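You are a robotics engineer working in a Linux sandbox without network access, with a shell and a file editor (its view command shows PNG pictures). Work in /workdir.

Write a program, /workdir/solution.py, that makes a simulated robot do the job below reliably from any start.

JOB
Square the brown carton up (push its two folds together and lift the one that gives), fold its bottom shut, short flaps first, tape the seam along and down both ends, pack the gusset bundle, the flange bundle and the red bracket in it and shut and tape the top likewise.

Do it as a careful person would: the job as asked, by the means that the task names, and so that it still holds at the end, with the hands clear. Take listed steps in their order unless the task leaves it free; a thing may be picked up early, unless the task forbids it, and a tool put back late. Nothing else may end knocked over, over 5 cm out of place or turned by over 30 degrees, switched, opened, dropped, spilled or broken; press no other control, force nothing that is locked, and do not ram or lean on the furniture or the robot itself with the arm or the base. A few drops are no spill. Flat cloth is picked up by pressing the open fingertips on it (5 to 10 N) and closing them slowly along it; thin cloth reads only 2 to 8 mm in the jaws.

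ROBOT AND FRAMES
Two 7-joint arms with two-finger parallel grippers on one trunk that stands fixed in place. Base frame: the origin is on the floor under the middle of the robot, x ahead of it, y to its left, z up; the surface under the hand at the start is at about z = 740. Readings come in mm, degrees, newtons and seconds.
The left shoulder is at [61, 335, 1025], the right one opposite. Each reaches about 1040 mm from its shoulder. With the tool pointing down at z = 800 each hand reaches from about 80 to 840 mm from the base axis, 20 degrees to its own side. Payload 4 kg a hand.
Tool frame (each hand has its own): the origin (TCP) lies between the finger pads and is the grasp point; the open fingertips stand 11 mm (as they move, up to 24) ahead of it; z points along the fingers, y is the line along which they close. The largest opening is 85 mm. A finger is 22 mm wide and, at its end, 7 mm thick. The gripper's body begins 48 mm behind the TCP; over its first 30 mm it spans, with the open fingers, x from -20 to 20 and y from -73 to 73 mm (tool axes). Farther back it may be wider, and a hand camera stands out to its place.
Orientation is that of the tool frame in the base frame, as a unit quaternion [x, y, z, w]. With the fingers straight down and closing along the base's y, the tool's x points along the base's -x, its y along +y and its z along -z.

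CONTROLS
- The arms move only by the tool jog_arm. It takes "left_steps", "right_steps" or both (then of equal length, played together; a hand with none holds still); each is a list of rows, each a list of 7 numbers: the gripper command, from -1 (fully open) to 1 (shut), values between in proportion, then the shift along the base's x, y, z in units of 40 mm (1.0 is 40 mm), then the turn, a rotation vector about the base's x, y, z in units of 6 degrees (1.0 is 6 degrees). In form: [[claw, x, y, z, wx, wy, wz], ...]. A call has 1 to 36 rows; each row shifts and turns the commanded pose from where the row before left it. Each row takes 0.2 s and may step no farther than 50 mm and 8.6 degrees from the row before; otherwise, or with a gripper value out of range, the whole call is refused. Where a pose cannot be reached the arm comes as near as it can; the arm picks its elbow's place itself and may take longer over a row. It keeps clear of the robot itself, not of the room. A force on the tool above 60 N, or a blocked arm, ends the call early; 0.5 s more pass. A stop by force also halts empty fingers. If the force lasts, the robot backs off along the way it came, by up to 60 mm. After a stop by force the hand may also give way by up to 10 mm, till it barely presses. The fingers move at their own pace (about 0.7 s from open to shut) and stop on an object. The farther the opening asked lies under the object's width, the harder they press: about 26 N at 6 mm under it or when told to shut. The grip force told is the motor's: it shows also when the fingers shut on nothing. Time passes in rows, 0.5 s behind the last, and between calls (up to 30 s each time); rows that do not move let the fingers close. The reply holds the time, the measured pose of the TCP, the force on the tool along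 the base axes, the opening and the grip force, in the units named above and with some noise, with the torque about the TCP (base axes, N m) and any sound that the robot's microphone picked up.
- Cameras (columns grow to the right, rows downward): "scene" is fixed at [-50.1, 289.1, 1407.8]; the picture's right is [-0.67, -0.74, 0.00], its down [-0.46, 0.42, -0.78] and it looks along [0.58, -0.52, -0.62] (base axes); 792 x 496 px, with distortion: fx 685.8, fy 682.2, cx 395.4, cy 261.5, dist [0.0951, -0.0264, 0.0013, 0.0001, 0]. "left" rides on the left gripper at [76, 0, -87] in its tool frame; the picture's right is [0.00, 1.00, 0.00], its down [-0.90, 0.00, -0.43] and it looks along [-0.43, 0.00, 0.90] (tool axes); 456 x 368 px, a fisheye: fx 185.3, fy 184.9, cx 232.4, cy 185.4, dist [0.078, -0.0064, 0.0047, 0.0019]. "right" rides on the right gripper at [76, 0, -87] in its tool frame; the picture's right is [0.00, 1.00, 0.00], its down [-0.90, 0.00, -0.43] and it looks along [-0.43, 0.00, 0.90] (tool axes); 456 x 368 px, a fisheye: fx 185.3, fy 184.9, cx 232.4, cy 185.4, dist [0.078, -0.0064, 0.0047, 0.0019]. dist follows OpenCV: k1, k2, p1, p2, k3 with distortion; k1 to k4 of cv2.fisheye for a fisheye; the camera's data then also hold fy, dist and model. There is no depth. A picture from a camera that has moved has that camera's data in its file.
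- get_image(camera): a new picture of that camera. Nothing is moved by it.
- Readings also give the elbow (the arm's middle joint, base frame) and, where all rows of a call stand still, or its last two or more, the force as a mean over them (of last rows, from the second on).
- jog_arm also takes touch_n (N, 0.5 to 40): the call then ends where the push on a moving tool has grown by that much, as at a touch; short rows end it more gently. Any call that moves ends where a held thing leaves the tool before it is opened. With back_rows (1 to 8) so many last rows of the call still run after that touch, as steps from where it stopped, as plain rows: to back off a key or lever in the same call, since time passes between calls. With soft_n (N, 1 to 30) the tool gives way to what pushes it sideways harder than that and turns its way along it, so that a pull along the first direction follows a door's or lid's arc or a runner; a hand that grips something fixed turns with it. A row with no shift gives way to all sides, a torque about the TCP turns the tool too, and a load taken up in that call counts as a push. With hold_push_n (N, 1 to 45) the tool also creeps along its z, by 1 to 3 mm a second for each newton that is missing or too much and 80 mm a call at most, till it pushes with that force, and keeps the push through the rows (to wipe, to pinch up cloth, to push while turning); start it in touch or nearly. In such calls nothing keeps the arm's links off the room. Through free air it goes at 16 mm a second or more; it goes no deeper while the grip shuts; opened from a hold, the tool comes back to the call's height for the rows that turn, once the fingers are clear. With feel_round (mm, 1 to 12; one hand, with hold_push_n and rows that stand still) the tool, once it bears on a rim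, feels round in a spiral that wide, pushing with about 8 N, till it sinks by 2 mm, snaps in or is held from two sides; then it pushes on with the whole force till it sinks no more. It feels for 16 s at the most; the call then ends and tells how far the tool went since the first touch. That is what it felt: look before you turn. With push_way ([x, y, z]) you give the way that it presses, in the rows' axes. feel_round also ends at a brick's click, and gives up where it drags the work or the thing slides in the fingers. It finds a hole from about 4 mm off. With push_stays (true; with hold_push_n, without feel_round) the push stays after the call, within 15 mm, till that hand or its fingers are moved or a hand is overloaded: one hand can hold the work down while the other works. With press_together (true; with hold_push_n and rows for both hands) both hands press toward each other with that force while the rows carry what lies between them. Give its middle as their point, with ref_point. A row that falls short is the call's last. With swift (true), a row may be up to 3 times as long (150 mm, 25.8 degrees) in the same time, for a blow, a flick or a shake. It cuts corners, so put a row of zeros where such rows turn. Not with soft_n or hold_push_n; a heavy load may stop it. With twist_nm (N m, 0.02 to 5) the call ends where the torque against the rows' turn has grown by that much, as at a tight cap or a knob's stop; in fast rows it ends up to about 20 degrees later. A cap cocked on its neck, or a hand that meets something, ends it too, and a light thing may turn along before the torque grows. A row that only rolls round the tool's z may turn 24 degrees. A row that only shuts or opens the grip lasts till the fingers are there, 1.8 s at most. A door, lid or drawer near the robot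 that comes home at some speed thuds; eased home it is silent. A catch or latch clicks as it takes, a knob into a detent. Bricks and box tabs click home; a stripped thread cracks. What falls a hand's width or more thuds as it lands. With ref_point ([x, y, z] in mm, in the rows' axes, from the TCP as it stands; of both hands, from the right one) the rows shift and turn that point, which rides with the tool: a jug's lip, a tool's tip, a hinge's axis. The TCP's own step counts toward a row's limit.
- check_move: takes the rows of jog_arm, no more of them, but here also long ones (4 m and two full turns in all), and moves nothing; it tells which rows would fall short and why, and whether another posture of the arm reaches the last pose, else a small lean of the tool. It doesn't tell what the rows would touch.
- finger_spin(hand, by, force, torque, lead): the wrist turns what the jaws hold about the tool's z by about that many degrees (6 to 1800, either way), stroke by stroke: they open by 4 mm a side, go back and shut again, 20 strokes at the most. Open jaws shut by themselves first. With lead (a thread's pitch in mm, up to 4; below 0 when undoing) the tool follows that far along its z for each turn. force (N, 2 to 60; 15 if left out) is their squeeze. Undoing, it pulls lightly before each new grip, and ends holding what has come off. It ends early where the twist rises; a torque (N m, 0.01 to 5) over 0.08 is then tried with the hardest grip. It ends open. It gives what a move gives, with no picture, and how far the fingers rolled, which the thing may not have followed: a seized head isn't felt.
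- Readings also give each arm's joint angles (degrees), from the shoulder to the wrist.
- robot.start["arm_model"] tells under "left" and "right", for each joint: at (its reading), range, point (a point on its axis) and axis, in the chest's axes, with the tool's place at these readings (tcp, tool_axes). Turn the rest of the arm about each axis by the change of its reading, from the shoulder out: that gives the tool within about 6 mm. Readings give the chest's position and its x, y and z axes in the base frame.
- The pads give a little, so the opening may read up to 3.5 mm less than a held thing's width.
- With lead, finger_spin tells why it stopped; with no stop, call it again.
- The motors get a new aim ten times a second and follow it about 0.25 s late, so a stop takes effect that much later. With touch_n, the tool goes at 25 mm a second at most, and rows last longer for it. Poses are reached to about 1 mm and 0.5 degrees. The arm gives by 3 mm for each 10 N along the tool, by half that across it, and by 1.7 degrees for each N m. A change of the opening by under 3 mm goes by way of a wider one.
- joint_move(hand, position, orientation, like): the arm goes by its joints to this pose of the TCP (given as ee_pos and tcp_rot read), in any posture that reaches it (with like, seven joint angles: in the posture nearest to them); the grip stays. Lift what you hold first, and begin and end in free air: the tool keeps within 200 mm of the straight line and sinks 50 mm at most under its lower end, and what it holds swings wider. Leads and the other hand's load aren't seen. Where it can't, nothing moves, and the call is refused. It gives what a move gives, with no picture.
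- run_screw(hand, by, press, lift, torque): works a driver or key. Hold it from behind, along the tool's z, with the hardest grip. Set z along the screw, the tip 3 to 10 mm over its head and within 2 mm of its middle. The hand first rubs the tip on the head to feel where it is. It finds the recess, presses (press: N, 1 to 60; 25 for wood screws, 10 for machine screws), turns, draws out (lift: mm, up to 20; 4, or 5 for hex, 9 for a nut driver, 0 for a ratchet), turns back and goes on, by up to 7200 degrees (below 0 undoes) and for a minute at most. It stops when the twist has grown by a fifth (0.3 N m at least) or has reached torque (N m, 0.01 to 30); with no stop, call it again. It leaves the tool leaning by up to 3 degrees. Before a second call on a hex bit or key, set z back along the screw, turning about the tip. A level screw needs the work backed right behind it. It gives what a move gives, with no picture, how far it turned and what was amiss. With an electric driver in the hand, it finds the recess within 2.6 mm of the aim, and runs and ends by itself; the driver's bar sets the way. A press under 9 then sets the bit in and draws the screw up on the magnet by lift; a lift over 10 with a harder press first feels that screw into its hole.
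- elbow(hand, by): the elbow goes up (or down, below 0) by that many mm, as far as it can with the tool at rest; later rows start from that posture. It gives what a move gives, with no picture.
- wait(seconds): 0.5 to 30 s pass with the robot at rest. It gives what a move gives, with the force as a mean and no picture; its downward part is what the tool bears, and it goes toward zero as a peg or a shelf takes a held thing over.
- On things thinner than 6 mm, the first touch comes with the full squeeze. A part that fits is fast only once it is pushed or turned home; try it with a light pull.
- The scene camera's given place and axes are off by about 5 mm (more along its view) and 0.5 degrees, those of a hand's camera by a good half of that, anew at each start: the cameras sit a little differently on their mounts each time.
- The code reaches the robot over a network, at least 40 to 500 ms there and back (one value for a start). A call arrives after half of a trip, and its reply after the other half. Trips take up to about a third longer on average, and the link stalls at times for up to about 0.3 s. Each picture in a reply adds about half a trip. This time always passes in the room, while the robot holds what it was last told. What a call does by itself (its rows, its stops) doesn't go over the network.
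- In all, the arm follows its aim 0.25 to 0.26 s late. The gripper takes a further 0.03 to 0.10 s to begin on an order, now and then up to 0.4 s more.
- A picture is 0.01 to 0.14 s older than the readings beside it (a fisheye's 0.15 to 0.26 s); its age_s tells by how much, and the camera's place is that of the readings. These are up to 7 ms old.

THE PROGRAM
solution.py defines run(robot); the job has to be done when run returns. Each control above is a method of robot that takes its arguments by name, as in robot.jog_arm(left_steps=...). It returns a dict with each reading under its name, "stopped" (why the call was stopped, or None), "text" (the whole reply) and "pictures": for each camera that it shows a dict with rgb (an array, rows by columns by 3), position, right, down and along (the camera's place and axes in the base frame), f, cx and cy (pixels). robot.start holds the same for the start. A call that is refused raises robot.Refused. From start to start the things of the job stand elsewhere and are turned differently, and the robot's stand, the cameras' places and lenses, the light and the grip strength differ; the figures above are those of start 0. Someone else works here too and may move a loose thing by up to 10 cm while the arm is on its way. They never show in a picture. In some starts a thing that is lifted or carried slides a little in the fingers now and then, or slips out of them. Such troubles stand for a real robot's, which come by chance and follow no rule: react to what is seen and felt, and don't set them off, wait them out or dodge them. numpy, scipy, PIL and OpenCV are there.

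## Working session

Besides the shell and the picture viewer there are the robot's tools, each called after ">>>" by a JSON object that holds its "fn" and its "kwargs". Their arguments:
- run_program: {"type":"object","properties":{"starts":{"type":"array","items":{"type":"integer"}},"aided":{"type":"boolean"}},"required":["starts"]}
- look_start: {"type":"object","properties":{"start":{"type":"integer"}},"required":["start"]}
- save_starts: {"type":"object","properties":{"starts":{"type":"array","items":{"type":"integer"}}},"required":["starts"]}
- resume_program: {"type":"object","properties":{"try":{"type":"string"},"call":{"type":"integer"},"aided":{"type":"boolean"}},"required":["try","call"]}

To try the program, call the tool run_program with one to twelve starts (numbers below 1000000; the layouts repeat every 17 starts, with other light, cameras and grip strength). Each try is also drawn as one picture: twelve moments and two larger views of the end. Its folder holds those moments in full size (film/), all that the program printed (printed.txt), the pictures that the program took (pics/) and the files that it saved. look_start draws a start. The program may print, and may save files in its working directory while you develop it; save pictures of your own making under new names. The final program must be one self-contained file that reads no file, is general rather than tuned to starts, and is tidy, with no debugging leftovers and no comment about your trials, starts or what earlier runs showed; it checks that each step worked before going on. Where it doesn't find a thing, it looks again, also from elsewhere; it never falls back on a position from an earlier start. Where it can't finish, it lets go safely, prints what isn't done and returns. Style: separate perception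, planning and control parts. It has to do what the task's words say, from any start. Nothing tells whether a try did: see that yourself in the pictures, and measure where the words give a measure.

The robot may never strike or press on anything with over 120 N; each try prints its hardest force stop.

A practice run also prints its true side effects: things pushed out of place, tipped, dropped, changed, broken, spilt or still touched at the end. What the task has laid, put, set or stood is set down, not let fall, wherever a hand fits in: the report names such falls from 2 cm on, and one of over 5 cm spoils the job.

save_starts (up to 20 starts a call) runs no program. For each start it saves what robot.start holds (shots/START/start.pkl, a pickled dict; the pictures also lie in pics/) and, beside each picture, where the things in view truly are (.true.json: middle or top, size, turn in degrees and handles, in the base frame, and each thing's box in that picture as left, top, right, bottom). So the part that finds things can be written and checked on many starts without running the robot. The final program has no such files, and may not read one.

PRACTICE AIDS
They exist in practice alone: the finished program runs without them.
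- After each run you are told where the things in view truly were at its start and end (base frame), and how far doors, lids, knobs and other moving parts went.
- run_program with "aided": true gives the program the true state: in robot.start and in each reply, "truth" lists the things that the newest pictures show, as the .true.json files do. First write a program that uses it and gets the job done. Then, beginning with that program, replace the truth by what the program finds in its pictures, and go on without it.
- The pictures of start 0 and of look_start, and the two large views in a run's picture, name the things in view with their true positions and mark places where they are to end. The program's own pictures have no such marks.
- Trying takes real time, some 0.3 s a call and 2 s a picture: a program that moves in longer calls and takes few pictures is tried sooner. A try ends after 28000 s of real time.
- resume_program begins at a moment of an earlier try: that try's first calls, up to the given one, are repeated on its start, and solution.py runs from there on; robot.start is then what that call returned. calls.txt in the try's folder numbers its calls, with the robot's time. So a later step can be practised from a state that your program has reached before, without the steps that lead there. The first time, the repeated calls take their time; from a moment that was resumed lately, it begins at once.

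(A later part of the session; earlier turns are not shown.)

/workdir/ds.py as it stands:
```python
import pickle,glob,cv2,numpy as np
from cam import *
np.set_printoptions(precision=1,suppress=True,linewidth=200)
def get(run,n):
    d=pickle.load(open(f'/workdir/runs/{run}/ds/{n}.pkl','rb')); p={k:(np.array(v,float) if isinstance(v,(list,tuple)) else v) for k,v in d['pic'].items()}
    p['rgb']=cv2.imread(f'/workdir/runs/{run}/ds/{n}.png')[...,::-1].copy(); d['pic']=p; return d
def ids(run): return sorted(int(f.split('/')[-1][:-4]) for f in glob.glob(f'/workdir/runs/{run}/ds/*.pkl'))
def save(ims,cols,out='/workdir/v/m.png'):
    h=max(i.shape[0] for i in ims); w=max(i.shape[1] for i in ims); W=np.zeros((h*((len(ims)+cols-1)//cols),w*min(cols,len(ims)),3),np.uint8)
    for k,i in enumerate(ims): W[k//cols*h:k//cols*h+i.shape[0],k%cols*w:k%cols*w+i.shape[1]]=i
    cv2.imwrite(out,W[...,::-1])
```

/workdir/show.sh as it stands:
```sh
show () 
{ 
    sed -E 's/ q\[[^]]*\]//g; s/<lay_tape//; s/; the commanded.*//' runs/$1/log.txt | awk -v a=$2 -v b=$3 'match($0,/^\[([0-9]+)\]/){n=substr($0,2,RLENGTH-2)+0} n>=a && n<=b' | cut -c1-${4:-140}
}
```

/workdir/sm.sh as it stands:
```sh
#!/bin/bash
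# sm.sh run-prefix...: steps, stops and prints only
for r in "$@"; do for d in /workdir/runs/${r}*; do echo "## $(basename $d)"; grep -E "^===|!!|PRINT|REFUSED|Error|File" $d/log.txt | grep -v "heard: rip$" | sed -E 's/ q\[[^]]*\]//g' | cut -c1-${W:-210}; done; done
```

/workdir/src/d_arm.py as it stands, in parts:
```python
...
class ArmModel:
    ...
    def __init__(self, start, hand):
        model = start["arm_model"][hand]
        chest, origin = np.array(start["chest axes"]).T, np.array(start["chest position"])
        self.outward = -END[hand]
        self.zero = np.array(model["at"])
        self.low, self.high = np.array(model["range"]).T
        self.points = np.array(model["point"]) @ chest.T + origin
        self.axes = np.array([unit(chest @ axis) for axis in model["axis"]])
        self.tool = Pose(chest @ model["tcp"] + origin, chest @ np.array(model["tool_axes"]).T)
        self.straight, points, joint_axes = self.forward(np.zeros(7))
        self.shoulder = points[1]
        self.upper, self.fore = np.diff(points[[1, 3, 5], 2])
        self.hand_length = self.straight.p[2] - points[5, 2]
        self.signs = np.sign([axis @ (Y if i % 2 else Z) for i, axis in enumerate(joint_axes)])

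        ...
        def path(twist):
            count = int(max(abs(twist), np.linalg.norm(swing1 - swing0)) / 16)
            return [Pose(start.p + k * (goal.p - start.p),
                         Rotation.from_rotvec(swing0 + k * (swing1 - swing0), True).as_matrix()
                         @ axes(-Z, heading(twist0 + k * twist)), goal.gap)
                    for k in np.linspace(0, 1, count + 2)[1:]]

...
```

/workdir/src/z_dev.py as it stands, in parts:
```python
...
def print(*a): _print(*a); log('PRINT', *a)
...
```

```bash
cd /workdir; cat > /tmp/a.py <<'E'
import sys; sys.path.insert(0,'/workdir')
from ds import *
run='055_start14'
I=ids(run)
for n in I:
    d=get(run,n); print(n,d['camera'],d['tag'],[round(float(x)) for x in d['shape'][1:]], d['pic']['position'])
ims=[]
for n in I[:20]:
    d=get(run,n); im=d['pic']['rgb']; cv2.putText(im,f"{n} {d['camera']} {d['tag'][-30:]}",(2,12),0,.45,(255,255,0),1); ims.append(im)
save(ims,4)
E
python3 /tmp/a.py
```

```text
4 right search<find_carton<square [2, 0, 0] [ 469.3 -144.9 1160.8]
9 left carton_stayed<reach_carton<square [2, 0, 0] [433.2  80.6 950.7]
10 right carton_stayed<reach_carton<square [2, 0, 0] [ 581.1 -475.   953. ]
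20 right search<find_carton<square [2, 0, 0] [ 559.6 -270.3 1160.3]
25 left carton_stayed<reach_carton<carry<stand_up [80, 0, 0] [463.1 -19.8 987.2]
26 right carton_stayed<reach_carton<carry<stand_up [80, 0, 0] [ 601.9 -545.9  986.2]
38 right search<find_carton<stand_up [80, 0, 0] [ 469.4 -185.8 1161.5]
41 left carton_stayed<reach_carton<fold<fold_short [88, 0, 0] [ 443.4   66.5 1119.4]
42 right carton_stayed<reach_carton<fold<fold_short [88, 0, 0] [ 453.  -457.  1119.2]
51 right search<find_carton<fold_short [88, 0, 0] [ 478.1 -185.3 1162. ]
53 left carton_stayed<reach_carton<fold<fold_long [87, 107, 0] [ 340.9  -70.6 1096.1]
54 right carton_stayed<reach_carton<fold<fold_long [87, 107, 0] [ 557.2 -319.  1096.1]
63 right search<find_carton<fold_long [87, 107, 0] [ 477.2 -182.9 1161.2]
67 left carton_stayed<reach_carton<slide_to<tape [87, 98, 53] [ 426.9   44.  1071.8]
68 right carton_stayed<reach_carton<slide_to<tape [87, 98, 53] [ 472.  -429.6 1073.6]
79 right search<take_gun<tape [87, 98, 53] [ 498.9 -564.  1161.2]
83 right take_gun<tape [87, 98, 53] [ 435.6 -489.9  984.8]
91 right see_hold<take_gun<tape [87, 98, 53] [ 513.1 -501.5 1092. ]
93 left carton_stayed<lay_tape<tape [87, 98, 53] [ 415.9 -214.6 1160.3]
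99 right see_hold<lay_tape<tape [87, 98, 53] [ 622.2 -219.  1062.8]
144 right see_hold<lay_tape<tape [87, 98, 53] [ 379.9 -579.4 1161.5]
155 right search<find_carton<tape [87, 98, 53] [ 442.1 -204.4 1161.7]
160 left carton_stayed<reach_carton<slide_to<reach_carton<carry<turn_over [89, 98, 91] [ 600.8  -71.8 1073.5]
161 right carton_stayed<reach_carton<slide_to<reach_carton<carry<turn_over [89, 98, 91] [ 221.2 -359.6 1076.4]
173 left carton_stayed<reach_carton<carry<turn_over [89, 98, 91] [ 456.3   85.6 1006.7]
174 right carton_stayed<reach_carton<carry<turn_over [89, 98, 91] [ 453.6 -477.1 1006.7]
186 right search<find_carton<turn_over [89, 98, 91] [ 471.4 -183.7 1161.7]
189 left search<take_good<pack [89, 0, 1] [ 529.3  115.7 1160.5]
193 left take_good<pack [89, 0, 1] [373.7 149.  961.5]
199 left carton_stayed<pack [89, 0, 1] [ 495.8 -192.4 1062.6]
206 left pack [89, 0, 1] [ 498.  -193.3 1064.1]
209 left search<take_good<pack [89, 0, 1] [ 525.2  116.7 1160.8]
212 left take_good<pack [89, 0, 1] [469.3 130.6 959.9]
218 left carton_stayed<pack [89, 0, 1] [ 496.  -192.6 1065.2]
225 left pack [89, 0, 1] [ 499.2 -194.  1061.5]
228 left search<take_good<pack [89, 0, 1] [ 529.5  117.7 1159.8]
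232 left take_good<pack [89, 0, 1] [564.9 136.1 964.5]
239 left carton_stayed<pack [89, 0, 1] [ 501.5 -191.3 1067.6]
246 left pack [89, 0, 1] [ 500.2 -192.8 1069.9]
250 left carton_stayed<reach_carton<fold<fold_short [89, 0, 1] [ 448.6   68.2 1045.6]
251 right carton_stayed<reach_carton<fold<fold_short [89, 0, 1] [ 441.1 -451.4 1044.8]
260 right search<find_carton<fold_short [89, 0, 1] [ 473.  -180.4 1161.3]
263 left carton_stayed<reach_carton<fold<fold_long [89, 87, -1] [ 338.5  -64.4 1023.6]
264 right carton_stayed<reach_carton<fold<fold_long [89, 87, -1] [ 549.4 -318.  1022.8]
274 right search<find_carton<fold_long [89, 87, -1] [ 474.1 -184.1 1161.6]
278 left carton_stayed<reach_carton<slide_to<tape [89, 88, 53] [ 431.2   44.2 1001.7]
279 right carton_stayed<reach_carton<slide_to<tape [89, 88, 53] [ 457.2 -431.1  998.7]
290 right search<take_gun<tape [89, 88, 53] [ 511.  -489.8 1160.9]
294 right take_gun<tape [89, 88, 53] [ 427.4 -490.9  984. ]
301 right see_hold<take_gun<tape [89, 88, 53] [ 506.5 -501.3 1093.3]
304 left carton_stayed<lay_tape<tape [89, 88, 53] [ 413.6 -216.8 1160.5]
309 right see_hold<lay_tape<tape [89, 88, 53] [ 622.8 -212.8  986.4]
343 right see_hold<lay_tape<tape [89, 88, 53] [ 383.6 -573.5 1086.3]
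354 right search<find_carton<tape [89, 88, 53] [ 445.3 -198.5 1161.1]
```

View /workdir/v/m.png

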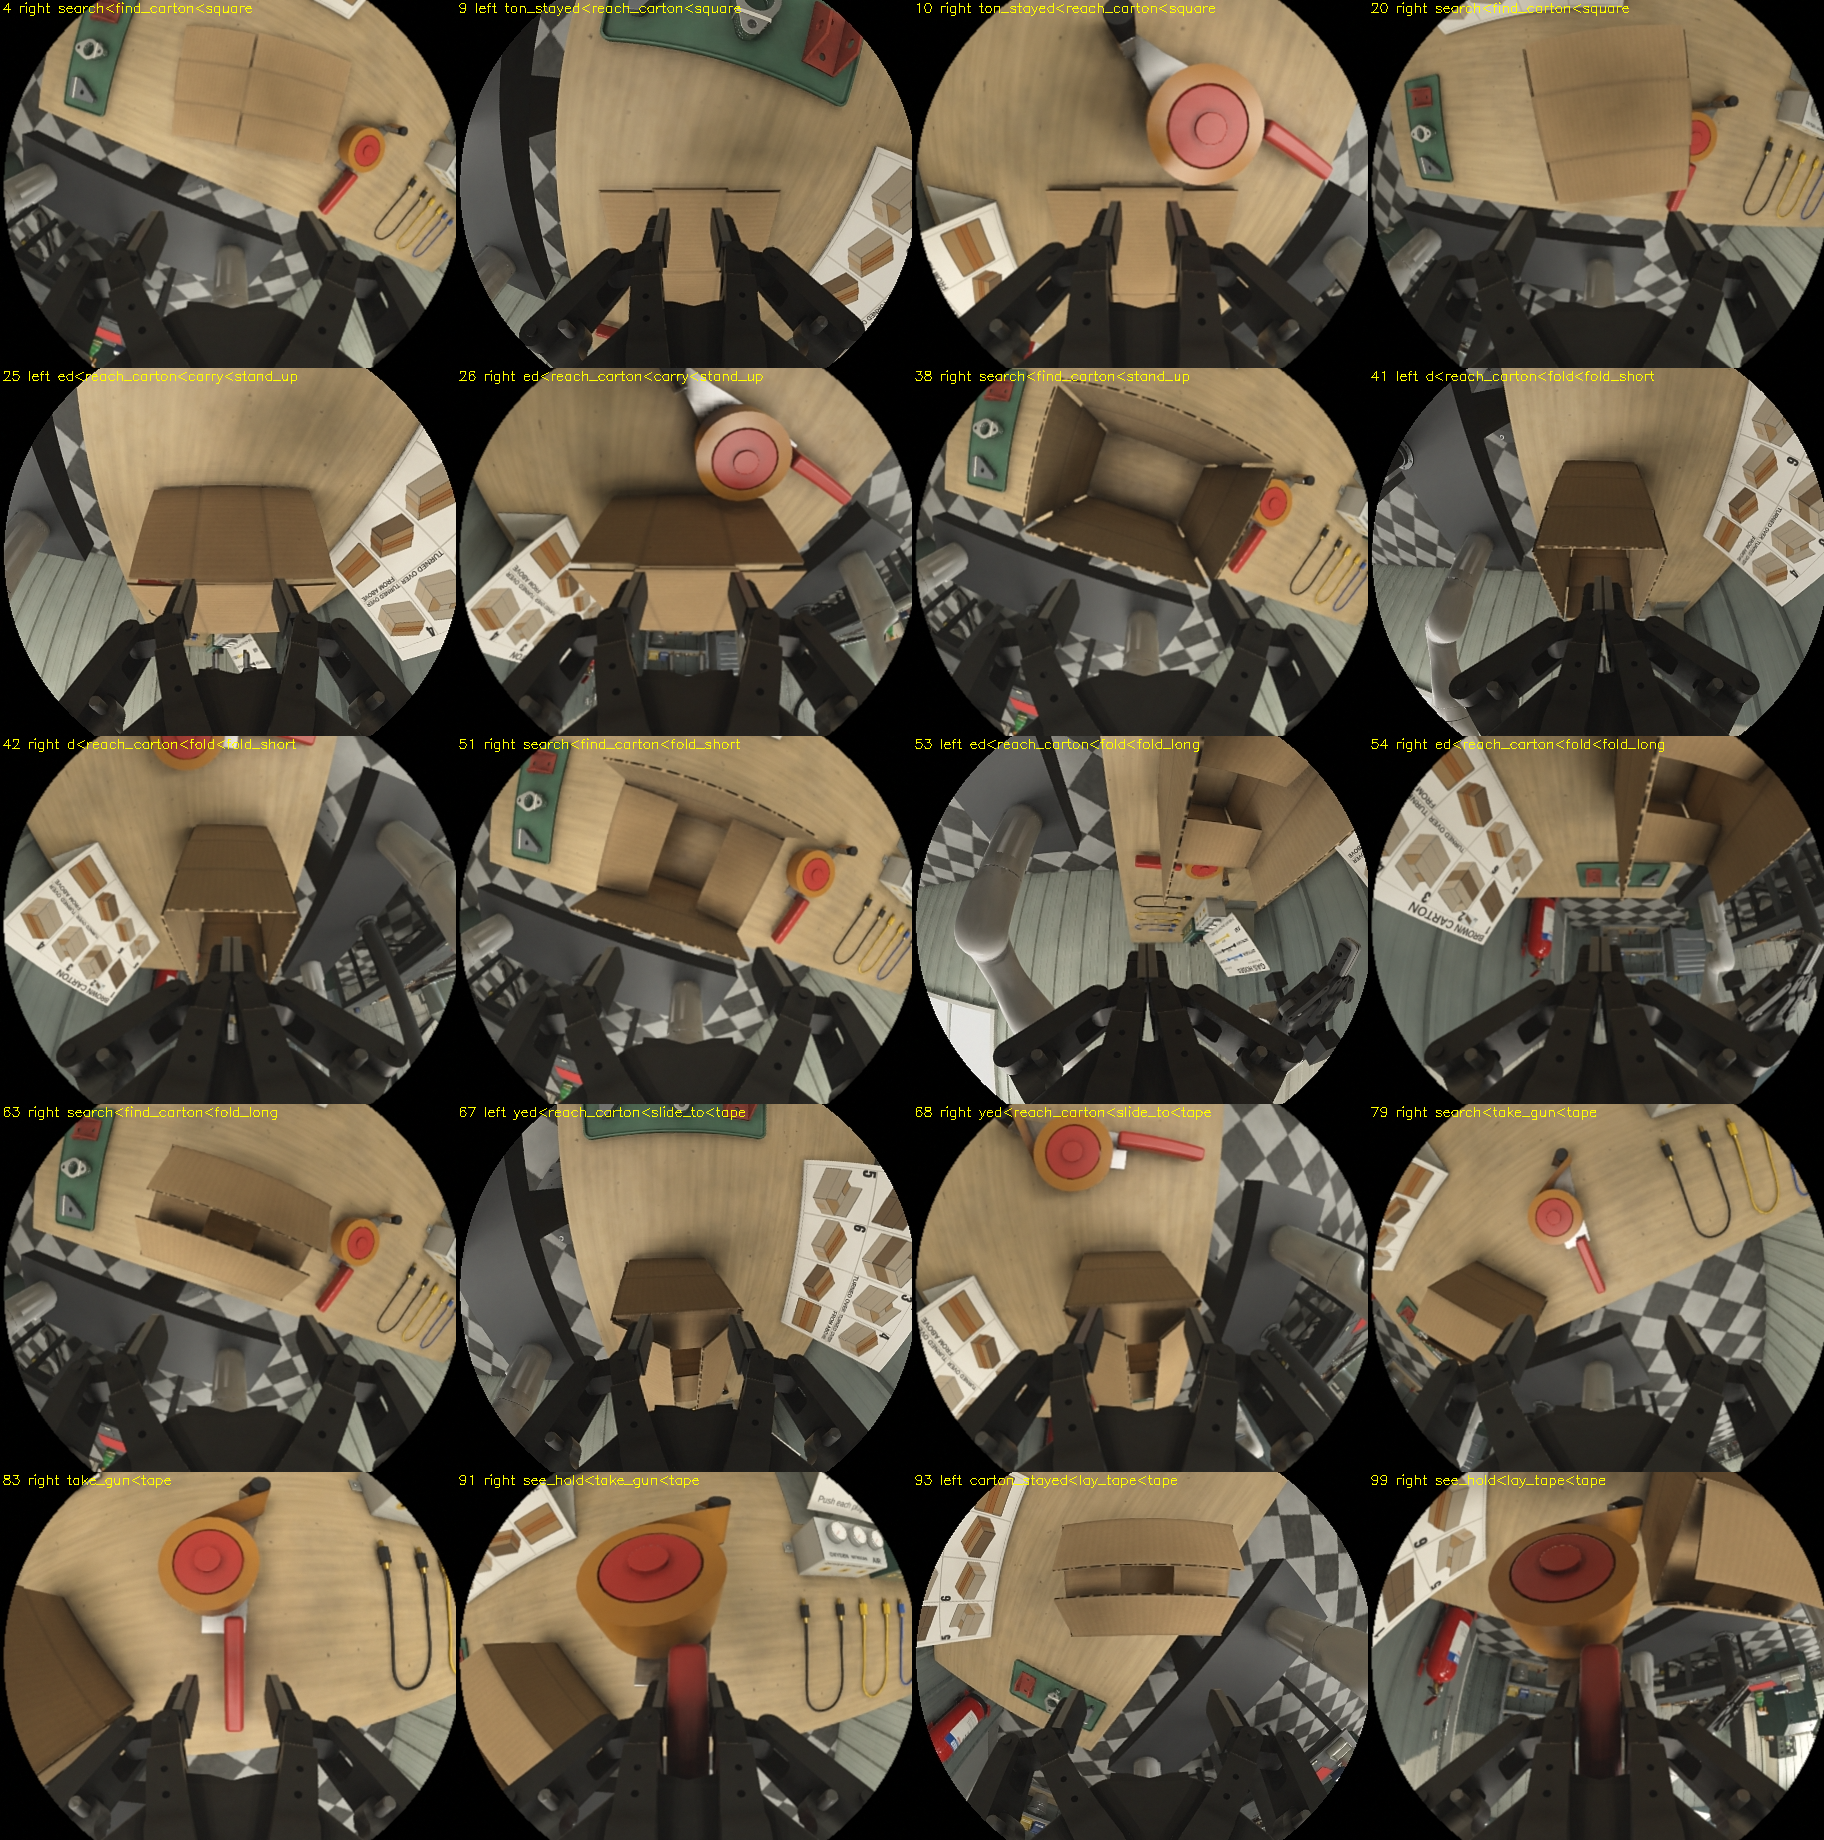

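```bash
cd /workdir; cat > /tmp/b.py <<'E'
import sys; sys.path.insert(0,'/workdir')
from ds import *
run=sys.argv[1]; I=[int(x) for x in sys.argv[3:]]
ims=[]
for n in I:
    d=get(run,n); im=d['pic']['rgb']; cv2.putText(im,f"{n} {d['camera']} {d['tag'][-30:]}",(2,12),0,.45,(255,255,0),1); ims.append(im)
save(ims,int(sys.argv[2]))
E
python3 /tmp/b.py 055_start14 4 155 160 173 174 186 189 193 199 206 212 232 246 260 263 304 354
```

```text
(no output)
```

View /workdir/v/m.png

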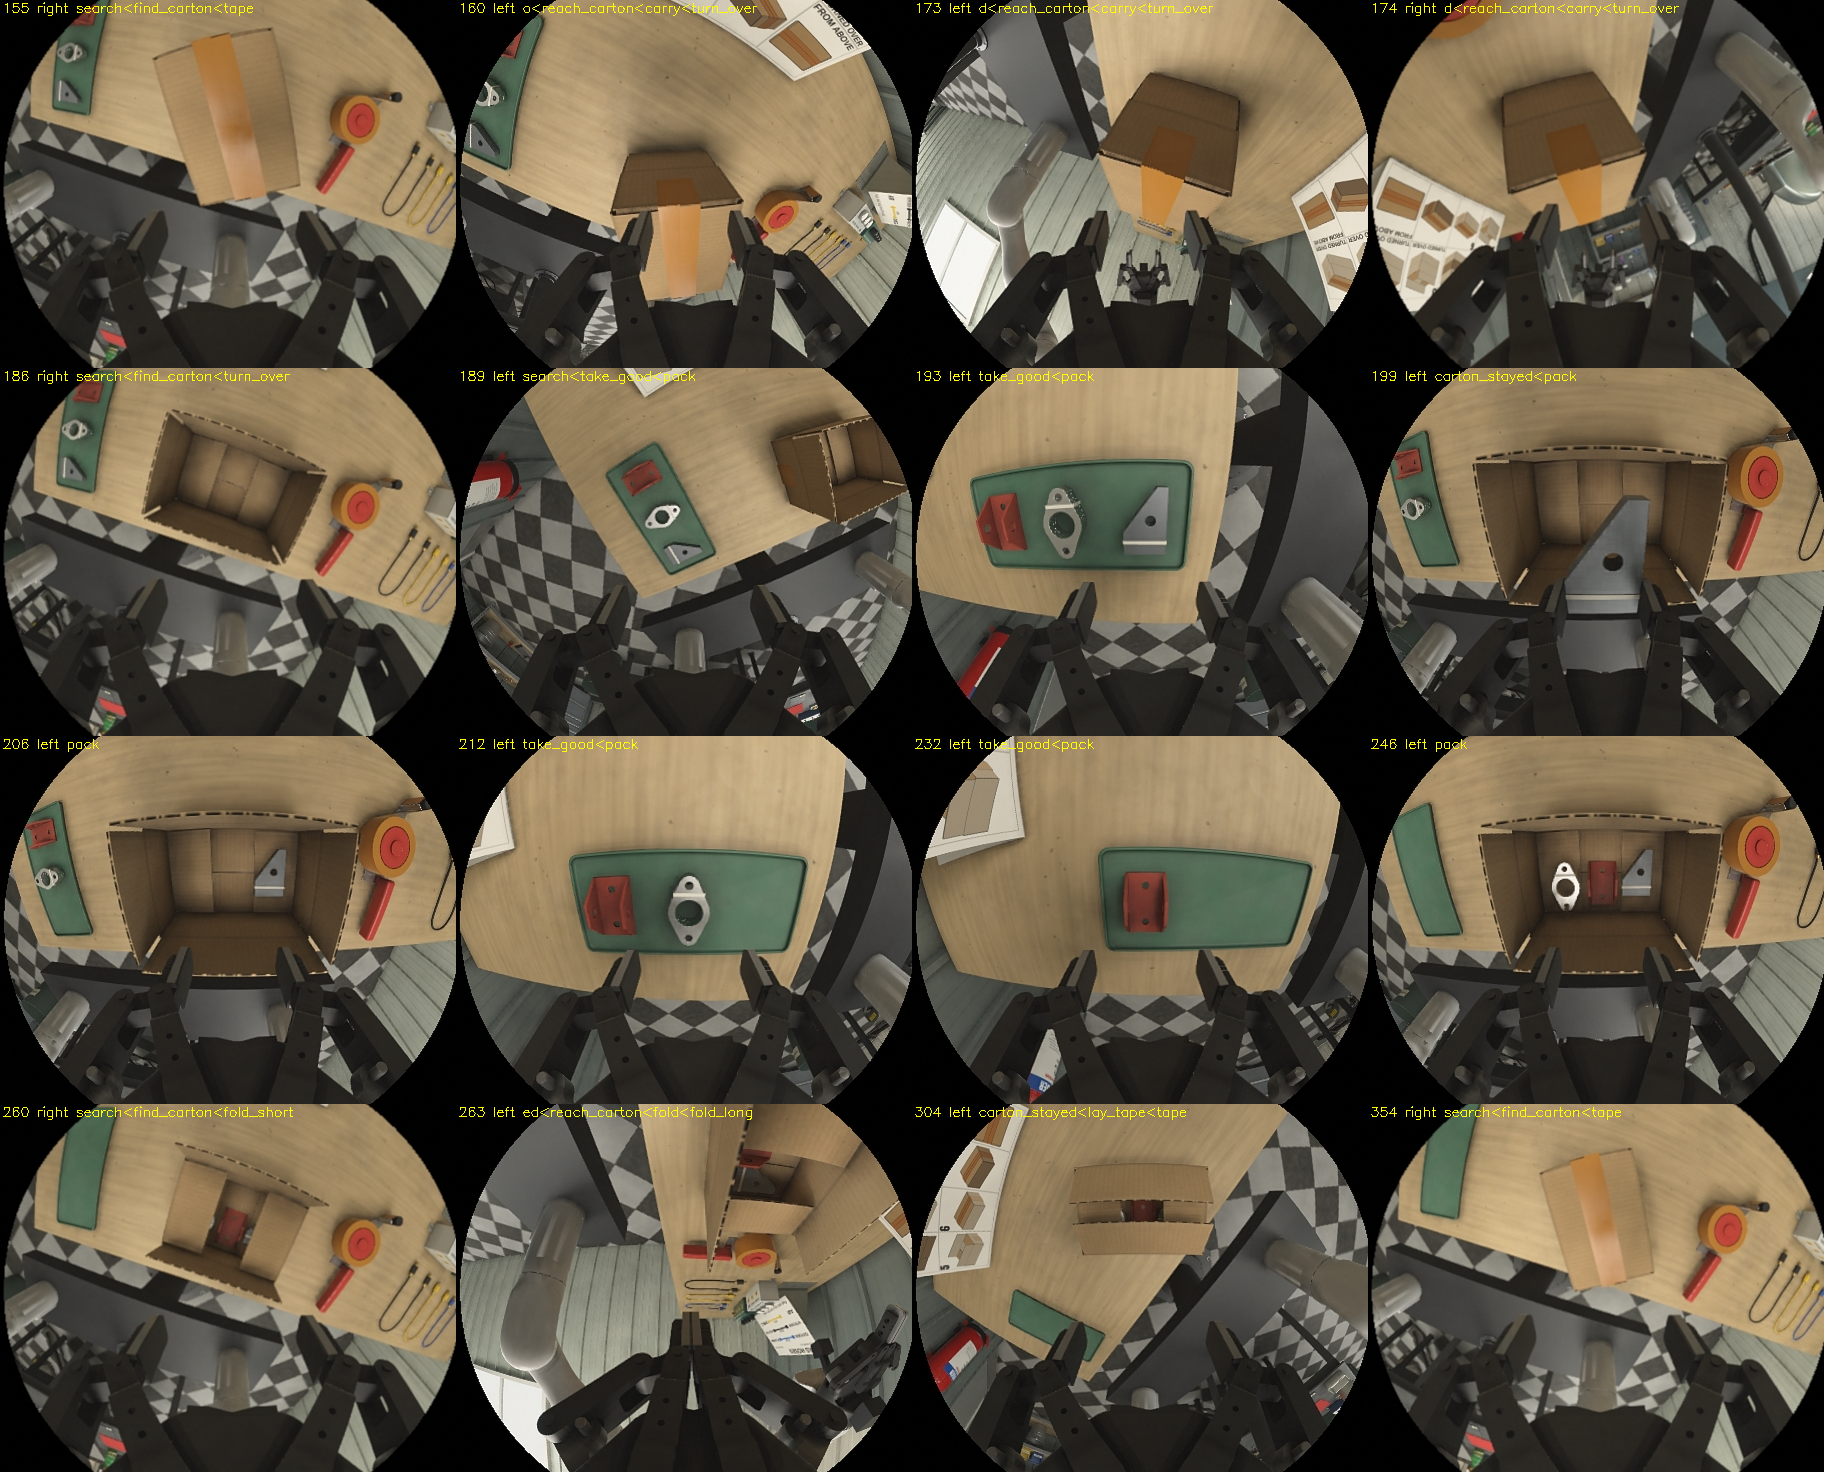

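```bash
cd /workdir; grep -h "!!" runs/05[45]_*/log.txt | grep -v "heard: rip$" | sed -E 's/^\[[0-9]+\] ([^ ]+) .*!!/\1 !!/' | sed -E 's/[0-9]+(\.[0-9]+)?/N/g' | sort | uniq -c | sort -rn | cut -c1-220 | head -50
```

```text
     14 search<find_carton !! right hand out of reach, approached as far as the arm can: row N (row N: joint N, N at its end (N is at the shoulder); short by N.
     13 press<lay_tape !! the right upper arm leant on something, up to N N
     12 pack !! stopped in row N (left hand): the force on the tool changed by as much as was asked; the commanded pose now lies on the row's line
     11 press<lay_tape !! heard: rip, rip
      8 take_gun<tape !! right hand out of reach, approached as far as the arm can: row N (row N: joint N at its end (N is at the shoulder); short by N 
      6 lay_tape<tape !! the right upper arm leant on something, up to N N
      5 press<lay_tape !! heard: rip, rip, rip
      5 carry<turn_over !! stopped in row N (left hand): the held thing left the tool; the commanded pose is now the measured one
      5 carry<stand_up !! stopped in row N (left hand): the held thing left the tool; the commanded pose is now the measured one
      4 press<lay_tape !! heard: snap
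      4 press<lay_tape !! heard: rip, snap, rip, rip
      4 leave_top<lay_tape !! stopped in row N (left hand): the held thing left the tool; the commanded pose is now the measured one
      3 hold_shut<lay_tape !! the right upper arm leant on something, up to N N
      2 take_gun<tape !! stopped in row N (right hand): the held thing left the tool; the commanded pose is now the measured one
      2 reach_carton<slide_to !! heard: thud
      2 press<lay_tape !! heard: snap, thud / stopped in row N (right hand): the held thing left the tool; the commanded pose is now the measured one
      2 press<lay_tape !! heard: snap, rip
      2 press<lay_tape !! heard: rip, rip, rip, rip
      2 lay_tape<tape !! heard: snap
      1 search<find_carton !! right hand out of reach, approached as far as the arm can: row N (row N: joint N, N at its end (N is at the shoulder); short by 
      1 put_gun_back<tape !! stopped in row N (right hand): the held thing left the tool; the commanded pose is now the measured one
      1 put_gun_back<tape !! heard: thud, thud
      1 put_gun_back<tape !! heard: thud
      1 put_gun_back<tape !! heard: snap / stopped in row N (right hand): the held thing left the tool; the commanded pose is now the measured one
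      1 press<lay_tape !! the right upper arm leant on something, up to N N / heard: snap, rip
      1 press<lay_tape !! stopped in row N (right hand): the arm was blocked; the commanded pose is now the measured one
      1 press<lay_tape !! heard: snap, rip, rip
      1 press<lay_tape !! heard: rip, snap, rip
      1 leave_top<lay_tape !! the right upper arm leant on something, up to N N
      1 leave_top<lay_tape !! heard: snap
      1 leave_top<lay_tape !! heard: rip / stopped in row N (left hand): the held thing left the tool; the commanded pose is now the measured one
      1 lay_tape<tape !! the right upper arm leant on something, up to N N / heard: snap
      1 carry<turn_over !! stopped in row N (right hand): the held thing left the tool; the commanded pose is now the measured one
      1 carry<stand_up !! stopped in row N (right hand): the held thing left the tool; the commanded pose is now the measured one
```

```bash
cd /workdir; . ./show.sh; show 055_start14 92 156 190
```

```text
[92] lay_tape<tape 270s | l [375 -151 1074] F[0.9 -0.4 0.2] g85/0 
   carton (Place(origin=array([ 411.9, -214.6,  864. ]), yaw=-147.0), Shape(lying=False, shear=89.0, short=98.35, long=53.3))
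[94] lay_tape<tape 273s | l [274 -118 1075] F[0.1 0.3 -0.3] g85/0 
[95] lay_tape<tape 275s | l [272 -117 1005] F[0.4 -1. 0.6] g85/0 
[96] lay_tape<tape 276s | l [269 -121 1006] F[0.3 0.6 -0.3] g85/0 
[97] lay_tape<tape 281s | r [412 -431 1152] F[0.4 -0.4 -4.1] g22/20 
[98] lay_tape<tape 285s | r [560 -123 1052] F[0.5 0.4 -4.5] g22/21 
   hold 46.9 [-57.6 -17.3   1.9]
[100] lay_tape<tape 286s | r [560 -122 1052] F[0.4 0.4 -3.9] g22/20 
[101] lay_tape<tape 288s | l [348 -249 1006] F[-0.5 -0.3 -0.5] g85/0 
[102] hold_shut 291s | l [354 -250 935] F[-1. -1.2 7.8] g86/1 
[103] hold_shut 292s | l [354 -250 929] F[0.8 -1.7 9.7] g86/1 
[104] hold_shut 294s | l [353 -250 928] F[-0.3 0.8 20.1] g86/1 
[105] lay_tape<tape wait 296s | l [353 -250 928] F[-1.1 1.4 19.4] g86/1 | r [560 -123 1052] F[-0.5 0.5 -4.4] g22/20 
[106] press 298s | r [533 -140 1055] F[4.2 3.5 -5.2] g22/20 
[107] press 302s | r [532 -141 1110] F[4.4 2.4 -4.9] g22/21 !! heard: rip, rip
[108] press 304s | r [528 -143 1120] F[3.2 1. -2.8] g22/20 !! heard: rip
[109] press 306s | r [529 -143 1121] F[3.1 0.2 -1. ] g22/21 
[110] press 307s | r [529 -143 1121] F[2.8 1.4 -1.5] g22/21 
[111] press 309s | r [528 -143 1124] F[1. 0.5 -0.1] g22/20 
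[112] press 311s | r [521 -147 1125] F[0.1 0.1 -0.7] g22/20 
[113] press 313s | r [521 -147 1125] F[0. 0.2 0.7] g22/20 
[114] press 315s | r [521 -147 1125] F[0.1 0.1 0.7] g22/20 
[115] press 318s | r [483 -172 1125] F[-0.1 0.8 0.7] g22/20 !! heard: rip
[116] press 320s | r [482 -172 1125] F[0.8 0.3 0.1] g22/20 
[117] press 322s | r [482 -172 1125] F[0.9 0. 2.6] g22/20 
[118] leave_top 325s | l [282 -139 996] F[-0.5 -0.3 0.3] g85/0 
[119] press 330s | r [395 -228 1126] F[0.5 0.1 1.2] g22/20 !! heard: rip, rip, rip
[120] press 332s | r [395 -228 1126] F[-0.8 0.5 0.5] g22/21 
[121] press 334s | r [395 -228 1126] F[-0.1 0.1 -0.6] g22/20 
[122] press 340s | r [284 -300 1119] F[-0.2 -0.1 -0.9] g22/20 !! heard: rip, rip
[123] press 342s | r [285 -300 1118] F[-0.1 -0.1 0.2] g22/21 !! heard: rip
[124] press 344s | r [285 -300 1118] F[-0.2 -0.2 -0.3] g22/21 
[125] press 349s | r [204 -353 1068] F[-0.7 -0.7 -1.3] g22/21 
[126] press 351s | r [204 -353 1067] F[-0.3 -0.5 -0.1] g22/21 
[127] lay_tape<tape 353s | l [416 -207 966] F[0.2 -0.3 -0.3] g85/0 
[128] hold_shut 355s | l [415 -206 930] F[0.3 -0.4 0.1] g85/0 
[129] hold_shut 356s | l [415 -207 928] F[1.1 0.6 9.1] g85/0 
[130] hold_shut 358s | l [416 -208 928] F[-1.3 1. 19.4] g85/0 
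[131] lay_tape<tape 363s | r [150 -387 1005] F[-1. -0.2 -4.5] g22/21 
[132] press 365s | r [161 -380 1007] F[-3. -1.4 -3.7] g22/20 !! heard: rip
[133] press 367s | r [161 -380 1008] F[-4.4 -2.3 -2.8] g22/20 
[134] press 370s | r [162 -380 961] F[-4.5 -3.8 -3.8] g22/21 !! heard: rip
[135] press 375s | r [203 -353 1019] F[-2.1 -1.6 -5.1] g22/21 
[136] press 376s | r [204 -352 1019] F[-4.1 -2.3 -2.9] g22/21 
[137] press 379s | r [213 -346 1027] F[-2.1 -1.4 -4. ] g22/20 
[138] press 380s | r [214 -345 1028] F[-3.3 -2.9 -2.6] g22/21 
[139] press 383s | r [222 -340 1035] F[-3. -2.9 -2.1] g22/21 !! heard: snap
[140] lay_tape<tape 386s | r [185 -364 1025] F[-0.1 -0.2 -4.8] g22/20 
[141] leave_top 389s | l [344 -98 997] F[-0.4 0. 0. ] g85/0 
[142] lay_tape<tape 394s | l [400 143 1077] F[0.2 0. 0.5] g85/0 
[143] lay_tape<tape 397s | r [323 -480 1154] F[-0.6 0.2 -4.8] g22/21 
   hold 46.2 [-56.9 -17.2   1.7]
[145] put_gun_back<tape 402s | r [455 -496 999] F[0.3 0.4 -3.8] g22/20 
[146] put_gun_back<tape 404s | r [458 -495 875] F[-0.5 -0.7 -3.7] g22/20 
[147] put_gun_back<tape 405s | r [455 -495 859] F[-0.4 0. -3.6] g22/21 
[148] put_gun_back<tape 407s | r [455 -495 859] F[0.9 -0.2 -2.9] g22/10 
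[149] put_gun_back<tape 410s | r [421 -491 777] F[0.6 -1. -0.9] g22/10 
[150] put_gun_back<tape 412s | r [421 -491 776] F[-0.8 -0.5 0.7] g45/0 
[151] put_gun_back<tape 414s | r [398 -488 841] F[-0.2 -0.6 0. ] g45/0 
[152] search<find_carton 416s | r [395 -489 1073] F[-0.9 -0.6 -0.6] g45/0 
[153] search<find_carton joint_move 420s | r [369 -229 1075] F[0.5 0. 0.9] g45/0 
[154] search<find_carton 422s | l [400 143 1077] F[0.2 0.2 -0.1] g85/0 | r [369 -230 1075] F[-0.2 -0.5 0.3] g85/0 
   carton (Place(origin=array([ 411.5, -216. ,  864. ]), yaw=np.float64(-146.879312781268)), Shape(lying=False, shear=88.7, short=98.3, long=90.7))
=== step 5 turn it over from call 155
[156] reach_carton<slide_to joint_move 430s | r [287 -302 1075] F[0.1 0.3 0.2] g85/0 
```

```bash
cd /workdir; W=260 ./sm.sh 055_start0 055_start1 2>&1 | grep -v "leant\|out of reach\|heard: rip, rip$\|heard: rip, rip, rip$" | cut -c1-250 | head -70
```

```text
## 055_start0
=== step 0 square the carton up from call 0
=== step 1 stand it bottom up from call 17
[30] carry<stand_up 88s | l [440 -56 862] F[-0.8 0. 0.5] g55/0 | r [443 -333 863] F[-0.5 -0.8 0.7] g55/0 !! stopped in row 3 (left hand): the held thing left the tool; the commanded pose is now the measured one
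=== step 2 fold the short bottom flaps from call 37
=== step 3 fold the long bottom flaps from call 50
=== step 4 tape the bottom from call 61
[87] take_gun<tape 272s | r [534 -694 985] F[0.1 0. 0.9] g0/19 !! stopped in row 9 (right hand): the held thing left the tool; the commanded pose is now the measured one
PRINT Trying to tape the bottom: a hand was stopped (stopped in row 9 (right hand): the held thing left the tool; the commanded pose is now the measured one).
=== step 4 tape the bottom from call 95
[151] press<lay_tape 426s | r [224 -337 1031] F[-3. -1.2 -4.2] g22/26 !! heard: snap
=== step 5 turn it over from call 168
[192] carry<turn_over 530s | l [440 -60 899] F[-0.5 2.5 1.4] g55/0 | r [451 -332 902] F[-0.4 -2.5 1.1] g55/0 !! stopped in row 3 (left hand): the held thing left the tool; the commanded pose is now the measured one
PRINT Trying to turn it over: a hand was stopped (stopped in row 3 (left hand): the held thing left the tool; the commanded pose is now the measured one).
=== step 5 turn it over from call 193
[202] carry<turn_over 553s | l [439 -62 927] F[0.3 2.2 -1.4] g55/0 | r [443 -329 928] F[0.8 -1. -0.6] g54/1 !! stopped in row 23 (left hand): the held thing left the tool; the commanded pose is now the measured one
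PRINT Trying to turn it over: a hand was stopped (stopped in row 23 (left hand): the held thing left the tool; the commanded pose is now the measured one).
=== step 5 turn it over from call 203
[235] carry<turn_over 632s | l [443 -58 802] F[0. 0. 0.7] g55/0 | r [445 -333 803] F[-0.4 0.4 0.2] g55/0 !! stopped in row 3 (left hand): the held thing left the tool; the commanded pose is now the measured one
=== step 6 pack the gusset bundle from call 240
[256] pack 680s | l [421 -249 782] F[-0.1 -0.3 -2.4] g50/26 !! stopped in row 7 (left hand): the force on the tool changed by as much as was asked; the commanded pose now lies on the row's line
=== step 7 pack the flange bundle from call 260
[275] pack 720s | l [425 -145 782] F[-1.5 0.9 -2.1] g48/26 !! stopped in row 7 (left hand): the force on the tool changed by as much as was asked; the commanded pose now lies on the row's line
=== step 8 pack the red bracket from call 279
[294] pack 759s | l [423 -196 787] F[0.6 0.9 -2.2] g48/26 !! stopped in row 8 (left hand): the force on the tool changed by as much as was asked; the commanded pose now lies on the row's line
=== step 9 fold the short top flaps from call 298
=== step 10 fold the long top flaps from call 312
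=== step 11 tape the top from call 325
[367] press<lay_tape 965s | r [531 -142 1033] F[5.5 2.6 -2.8] g22/26 !! heard: rip, snap, rip, rip
[380] press<lay_tape 1001s | r [282 -294 1042] F[0. -1. -0.4] g22/25 !! heard: snap, rip
[390] press<lay_tape 1028s | r [158 -370 885] F[-3.9 -3.4 -2.7] g22/25 !! heard: snap, rip
[395] lay_tape<tape 1047s | r [316 -472 1076] F[-0.3 -0.7 -3.9] g22/26 !! heard: snap
PRINT The carton is packed, shut and taped.
## 055_start1
=== step 0 square the carton up from call 0
=== step 1 stand it bottom up from call 19
[31] carry<stand_up 93s | l [441 -55 861] F[1. 1.7 -0.9] g55/0 | r [439 -333 862] F[-0.4 -0.5 0.6] g55/0 !! stopped in row 4 (left hand): the held thing left the tool; the commanded pose is now the measured one
=== step 2 fold the short bottom flaps from call 37
=== step 3 fold the long bottom flaps from call 50
=== step 4 tape the bottom from call 62
[113] leave_top<lay_tape 322s | l [352 -245 947] F[0.5 -1. 2.1] g85/0 !! heard: rip / stopped in row 4 (left hand): the held thing left the tool; the commanded pose is now the measured one
[120] press<lay_tape 347s | r [208 -343 1078] F[-0.8 -0.2 -1.2] g22/42 !! heard: snap
=== step 5 turn it over from call 149
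[174] carry<turn_over 490s | l [446 -54 802] F[0. 0.1 -0.6] g55/0 | r [444 -335 803] F[0.1 -0.1 -0.1] g55/0 !! stopped in row 4 (left hand): the held thing left the tool; the commanded pose is now the measured one
=== step 6 pack the gusset bundle from call 179
[195] pack 536s | l [421 -249 782] F[-0.1 1.3 -2.1] g50/42 !! stopped in row 7 (left hand): the force on the tool changed by as much as was asked; the commanded pose now lies on the row's line
=== step 7 pack the flange bundle from call 199
[214] pack 574s | l [422 -146 782] F[-0.1 0.1 -1.7] g48/42 !! stopped in row 7 (left hand): the force on the tool changed by as much as was asked; the commanded pose now lies on the row's line
=== step 8 pack the red bracket from call 218
[233] pack 613s | l [422 -199 787] F[0.2 0.5 -1.3] g48/42 !! stopped in row 7 (left hand): the force on the tool changed by as much as was asked; the commanded pose now lies on the row's line
=== step 9 fold the short top flaps from call 237
=== step 10 fold the long top flaps from call 251
=== step 11 tape the top from call 264
[288] take_gun<tape 776s | r [441 -557 985] F[0.1 -0.1 0. ] g0/33 !! stopped in row 9 (right hand): the held thing left the tool; the commanded pose is now the measured one
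PRINT Trying to tape the top: a hand was stopped (stopped in row 9 (right hand): the held thing left the tool; the commanded pose is now the measured one).
=== step 11 tape the top from call 296
[323] press<lay_tape 850s | r [535 -137 1032] F[5.4 2.4 -4.1] g22/41 !! heard: rip, snap, rip, rip
[333] leave_top<lay_tape 869s | l [353 -246 868] F[0.3 -0.4 2.3] g85/0 !! stopped in row 3 (left hand): the held thing left the tool; the commanded pose is now the measured one
[338] press<lay_tape 888s | r [231 -329 1037] F[-0.6 -0.5 -0.3] g0/34 !! heard: snap, thud / stopped in row 16 (right hand): the held thing left the tool; the commanded pose is now the measured one
PRINT Trying to tape the top: a hand was stopped (stopped in row 16 (right hand): the held thing left the tool; the commanded pose is now the measured one).
=== step 11 tape the top from call 346
[375] press<lay_tape 977s | r [536 -138 1036] F[5.1 3.1 -1.4] g22/41 !! heard: snap, rip, rip
[389] press<lay_tape 1015s | r [279 -284 1043] F[1. -1.3 2.9] g22/41 !! heard: rip, rip, rip, rip
PRINT The carton is packed, shut and taped.
## 055_start14
=== step 0 square the carton up from call 0
=== step 1 stand it bottom up from call 20
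[32] carry<stand_up 95s | l [441 -56 864] F[0.5 0.4 0.6] g55/0 | r [440 -334 862] F[0.2 -1. 0.2] g53/0 !! stopped in row 4 (left hand): the held thing left the tool; the commanded pose is now the measured one
=== step 2 fold the short bottom flaps from call 38
=== step 3 fold the long bottom flaps from call 51
```

```bash
cd /workdir; . ./show.sh; show 055_start0 78 100 170; echo; show 055_start0 186 236 190
```

```text
[79] take_gun<tape 255s | r [459 -718 1076] F[1.1 -0.5 0.6] g45/0 
[80] take_gun<tape 257s | r [457 -717 878] F[-0.3 0.8 0.4] g45/0 
   gun ([535.0, -674.0, 769.0], 18.0, 0)
[82] take_gun<tape 259s | r [475 -712 832] F[-0.1 -0.1 0.3] g45/0 
[83] descend<take_gun 263s | r [494 -705 774] F[-0.1 0.8 0.4] g45/0 
[84] grip_lightly<take_gun 265s | r [494 -705 774] F[0.3 0.2 -0.1] g22/8 
[85] take_gun<tape 268s | r [535 -693 865] F[-0.3 0.4 -4. ] g22/8 
[86] take_gun<tape 270s | r [535 -694 865] F[0.1 -0.1 -3.5] g22/26 
[87] take_gun<tape 272s | r [534 -694 985] F[0.1 0. 0.9] g0/19 !! stopped in row 9 (right hand): the held thing left the tool
[88] put_gun_back<tape 274s | r [493 -705 912] F[0.2 0.6 0.4] g0/20 
[89] put_gun_back<tape 276s | r [493 -705 788] F[0. -0.3 0.4] g0/20 
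[90] put_gun_back<tape 277s | r [494 -705 770] F[-0.1 0.7 0.9] g0/20 
[91] put_gun_back<tape 279s | r [494 -705 770] F[0.1 0. 0.2] g20/0 
[92] put_gun_back<tape 281s | r [494 -705 772] F[0.4 -1.3 0.1] g20/0 
[93] put_gun_back<tape 284s | r [494 -705 772] F[-1. 1.6 -0.6] g45/0 
[94] put_gun_back<tape 286s | r [472 -712 839] F[0. -0.1 -0.1] g45/0 
PRINT Trying to tape the bottom: a hand was stopped (stopped in row 9 (right hand): the held thing left the tool
[95] back_off 288s | r [469 -713 1076] F[-0.6 -0.5 0.1] g45/0 
=== step 4 tape the bottom from call 95
[96] search<take_gun 290s | l [399 145 1075] F[0.2 -0.2 -0.1] g85/0 | r [498 -647 1076] F[0.3 -0.2 -0.1] g85/0 
   gun ([556.0, -702.0, 769.0], 32.0, 0)
[98] take_gun<tape 294s | r [491 -761 1076] F[-0.3 -0.1 0.2] g45/0 
[99] take_gun<tape 296s | r [493 -762 878] F[-0.2 0.4 0.2] g45/0 
   gun ([556.0, -702.0, 769.0], 32.0, 0)

[186] reach_carton<carry 518s | l [446 -29 992] F[-0.2 0.3 -0.1] g55/0 | r [445 -364 992] F[-0.6 -0.5 -1.4] g55/0 
   carton (Place(origin=array([ 440. , -195.5,  864. ]), yaw=np.float64(-87.94542711907431)), Shape(lying=False, shear=88.4, short=96.45, long=90.55))
[189] reach_carton<carry 520s | l [440 -28 991] F[0.3 -0.8 0.3] g55/0 | r [452 -363 992] F[0.2 -0.3 0.6] g55/0 
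[190] descend<clamp 526s | l [438 -38 874] F[0.1 0.2 -0.3] g55/0 | r [451 -353 877] F[0.2 0.1 0.5] g55/0 
[191] clamp<carry 529s | l [440 -61 873] F[-2.4 12.5 -0.3] g57/3 | r [452 -332 878] F[2.4 -12.3 -1. ] g56/3 
[192] carry<turn_over 530s | l [440 -60 899] F[-0.5 2.5 1.4] g55/0 | r [451 -332 902] F[-0.4 -2.5 1.1] g55/0 !! stopped in row 3 (left hand): the held thing left the tool
PRINT Trying to turn it over: a hand was stopped (stopped in row 3 (left hand): the held thing left the tool
[193] back_off 532s | l [441 -61 1075] F[0.1 0.7 0. ] g55/0 | r [450 -332 1075] F[0.7 0.1 -0.1] g55/0 
=== step 5 turn it over from call 193
[194] reach_carton<carry 534s | l [442 -28 1073] F[0.1 0.3 -0.1] g55/0 | r [453 -361 1076] F[-0.1 0.5 0. ] g55/0 
[195] reach_carton<carry 536s | l [443 -28 989] F[0.3 0.4 -0.2] g55/0 | r [453 -361 992] F[0.3 0.6 0.7] g55/0 
[196] reach_carton<carry 537s | l [440 -29 994] F[-0.5 -0.3 0.7] g55/0 | r [453 -361 992] F[-0.2 -0.1 0.3] g55/0 
   carton (Place(origin=array([ 427.5, -196.5,  864. ]), yaw=np.float64(-87.6888685472386)), Shape(lying=False, shear=88.4, short=95.85, long=90.55))
[199] reach_carton<carry 539s | l [427 -30 995] F[0.6 0.2 0.2] g55/0 | r [443 -362 993] F[-0.5 0.3 -0.4] g55/0 
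[200] descend<clamp 545s | l [424 -39 878] F[0.5 1. -1.1] g55/0 | r [440 -356 875] F[0. 0. -0.1] g55/0 
[201] clamp<carry 548s | l [426 -62 877] F[-1.6 12.5 0.9] g56/3 | r [440 -333 876] F[1.5 -13.4 -0.7] g56/3 
[202] carry<turn_over 553s | l [439 -62 927] F[0.3 2.2 -1.4] g55/0 | r [443 -329 928] F[0.8 -1. -0.6] g54/1 !! stopped in row 23 (left hand): the held thing left the tool
PRINT Trying to turn it over: a hand was stopped (stopped in row 23 (left hand): the held thing left the tool
[203] back_off 555s | l [441 -60 1075] F[0.7 -0.1 0.9] g55/0 | r [442 -327 1074] F[-0.8 0.3 0.4] g55/0 
=== step 5 turn it over from call 203
[204] reach_carton<carry 559s | l [428 -30 1076] F[0.2 -0.1 0.8] g55/0 | r [440 -363 1076] F[0. 0.2 -0.2] g55/0 
[205] reach_carton<carry 560s | l [426 -31 993] F[0.8 0.3 0.4] g55/0 | r [440 -362 996] F[0.2 -0.3 -0.6] g55/0 
   carton (Place(origin=array([ 377.5, -197. ,  864. ]), yaw=np.float64(-96.93434890126956)), Shape(lying=False, shear=88.4, short=95.4, long=90.45))
[208] search<find_carton 562s | l [424 -31 1077] F[0.2 -0.3 -1. ] g55/0 | r [439 -364 1078] F[0.4 0.6 -0.2] g55/0 
[209] search<find_carton joint_move 566s | r [386 -213 1075] F[0.7 -0.2 0.6] g55/0 
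[210] search<find_carton 570s | l [400 147 1074] F[-0.3 0.6 -0.6] g85/0 | r [385 -213 1075] F[-0.1 -0.2 0.5] g85/0 
   carton (Place(origin=array([ 377.5, -197. ,  864. ]), yaw=np.float64(-96.93434890126956)), Shape(lying=False, shear=88.4, short=95.4, long=90.45))
[212] reach_carton<slide_to 575s | l [393 -47 1076] F[-0.1 -0.4 -0.4] g55/0 | r [361 -347 1076] F[0.2 0.3 0. ] g56/0 
[213] reach_carton<slide_to 576s | l [394 -45 997] F[-0.2 0.3 -0.1] g55/0 | r [363 -346 1002] F[-0.1 -0.2 -0.5] g56/0 
   carton (Place(origin=array([ 377.5, -197. ,  864. ]), yaw=np.float64(-96.93434890126956)), Shape(lying=False, shear=88.4, short=95.4, long=90.45))
[216] reach_carton<slide_to 578s | l [394 -45 997] F[0.3 0.4 0.5] g55/0 | r [363 -346 1002] F[-0.2 0.6 0. ] g56/0 
[217] descend<clamp 583s | l [390 -53 902] F[0.3 0. 0.3] g55/0 | r [362 -340 902] F[0.3 0. -0.3] g56/0 
[218] clamp<slide_to 586s | l [388 -70 903] F[-1.7 10.6 3.8] g56/1 | r [367 -322 902] F[1. -10.8 0.1] g56/2 
[219] slide_to<reach_carton 589s | l [435 -69 903] F[-3.7 11. 3.4] g56/2 | r [444 -322 904] F[2.3 -11. 0. ] g56/2 
[220] slide_to<reach_carton 591s | l [435 -53 904] F[0.6 -0.9 -0.8] g55/0 | r [443 -338 904] F[-0.1 0.2 -0.3] g55/0 
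[221] slide_to<reach_carton 593s | l [436 -44 996] F[0.9 -0.8 -0.2] g55/0 | r [444 -346 1000] F[-0.3 0.3 -0.3] g55/0 
[222] reach_carton<carry 594s | l [436 -44 1077] F[0.5 0.2 -1. ] g55/0 | r [443 -351 1077] F[0.3 -0.7 0.1] g55/0 
[223] reach_carton<carry joint_move 598s | l [447 -28 1075] F[0.8 0. 1.2] g55/0 
[224] reach_carton<carry joint_move 602s | r [447 -362 1076] F[0.3 -0.2 0. ] g55/0 
[225] reach_carton<carry 602s | l [447 -28 1075] F[-0.8 0.5 -0.2] g55/0 | r [447 -362 1075] F[-0.6 -0.5 -0.4] g55/0 
[226] reach_carton<carry 604s | l [445 -29 991] F[0. 1. 0.9] g55/0 | r [447 -361 990] F[0.1 0.5 0.5] g55/0 
   carton (Place(origin=array([ 440., -195.,  864.]), yaw=np.float64(-90.0)), Shape(lying=False, shear=88.4, short=95.4, long=90.45))
[229] reach_carton<carry 606s | l [445 -29 991] F[-0.8 0.7 -0.5] g55/0 | r [447 -361 990] F[-0.3 -0.2 0.4] g55/0 
[230] descend<clamp 612s | l [444 -37 876] F[0.1 -0.4 0.1] g55/0 | r [445 -353 878] F[0.1 -0.3 -0.1] g55/0 
[231] clamp<carry 615s | l [446 -59 877] F[-1.9 11. 2.8] g56/3 | r [447 -330 876] F[1.1 -11.1 -0.6] g56/2 
[232] carry<turn_over 623s | l [443 -62 926] F[-0.4 15. -0.8] g56/5 | r [441 -328 927] F[-0.2 -14.6 0.6] g56/4 
[233] carry<turn_over 630s | l [447 -59 807] F[0.1 10.6 -1.1] g56/3 | r [446 -330 811] F[-0.7 -11.1 -0.2] g56/2 
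[234] carry<turn_over 631s | l [447 -60 802] F[0. 11.5 3.7] g56/4 | r [446 -330 803] F[-0.8 -12.2 1.7] g57/2 
[235] carry<turn_over 632s | l [443 -58 802] F[0. 0. 0.7] g55/0 | r [445 -333 803] F[-0.4 0.4 0.2] g55/0 !! stopped in row 3 (left hand): the held thing left the tool
[236] carry<turn_over 634s | l [445 -33 803] F[-0.6 0.9 -0.2] g55/0 | r [445 -357 802] F[0. -0.1 -0.3] g55/0 
```

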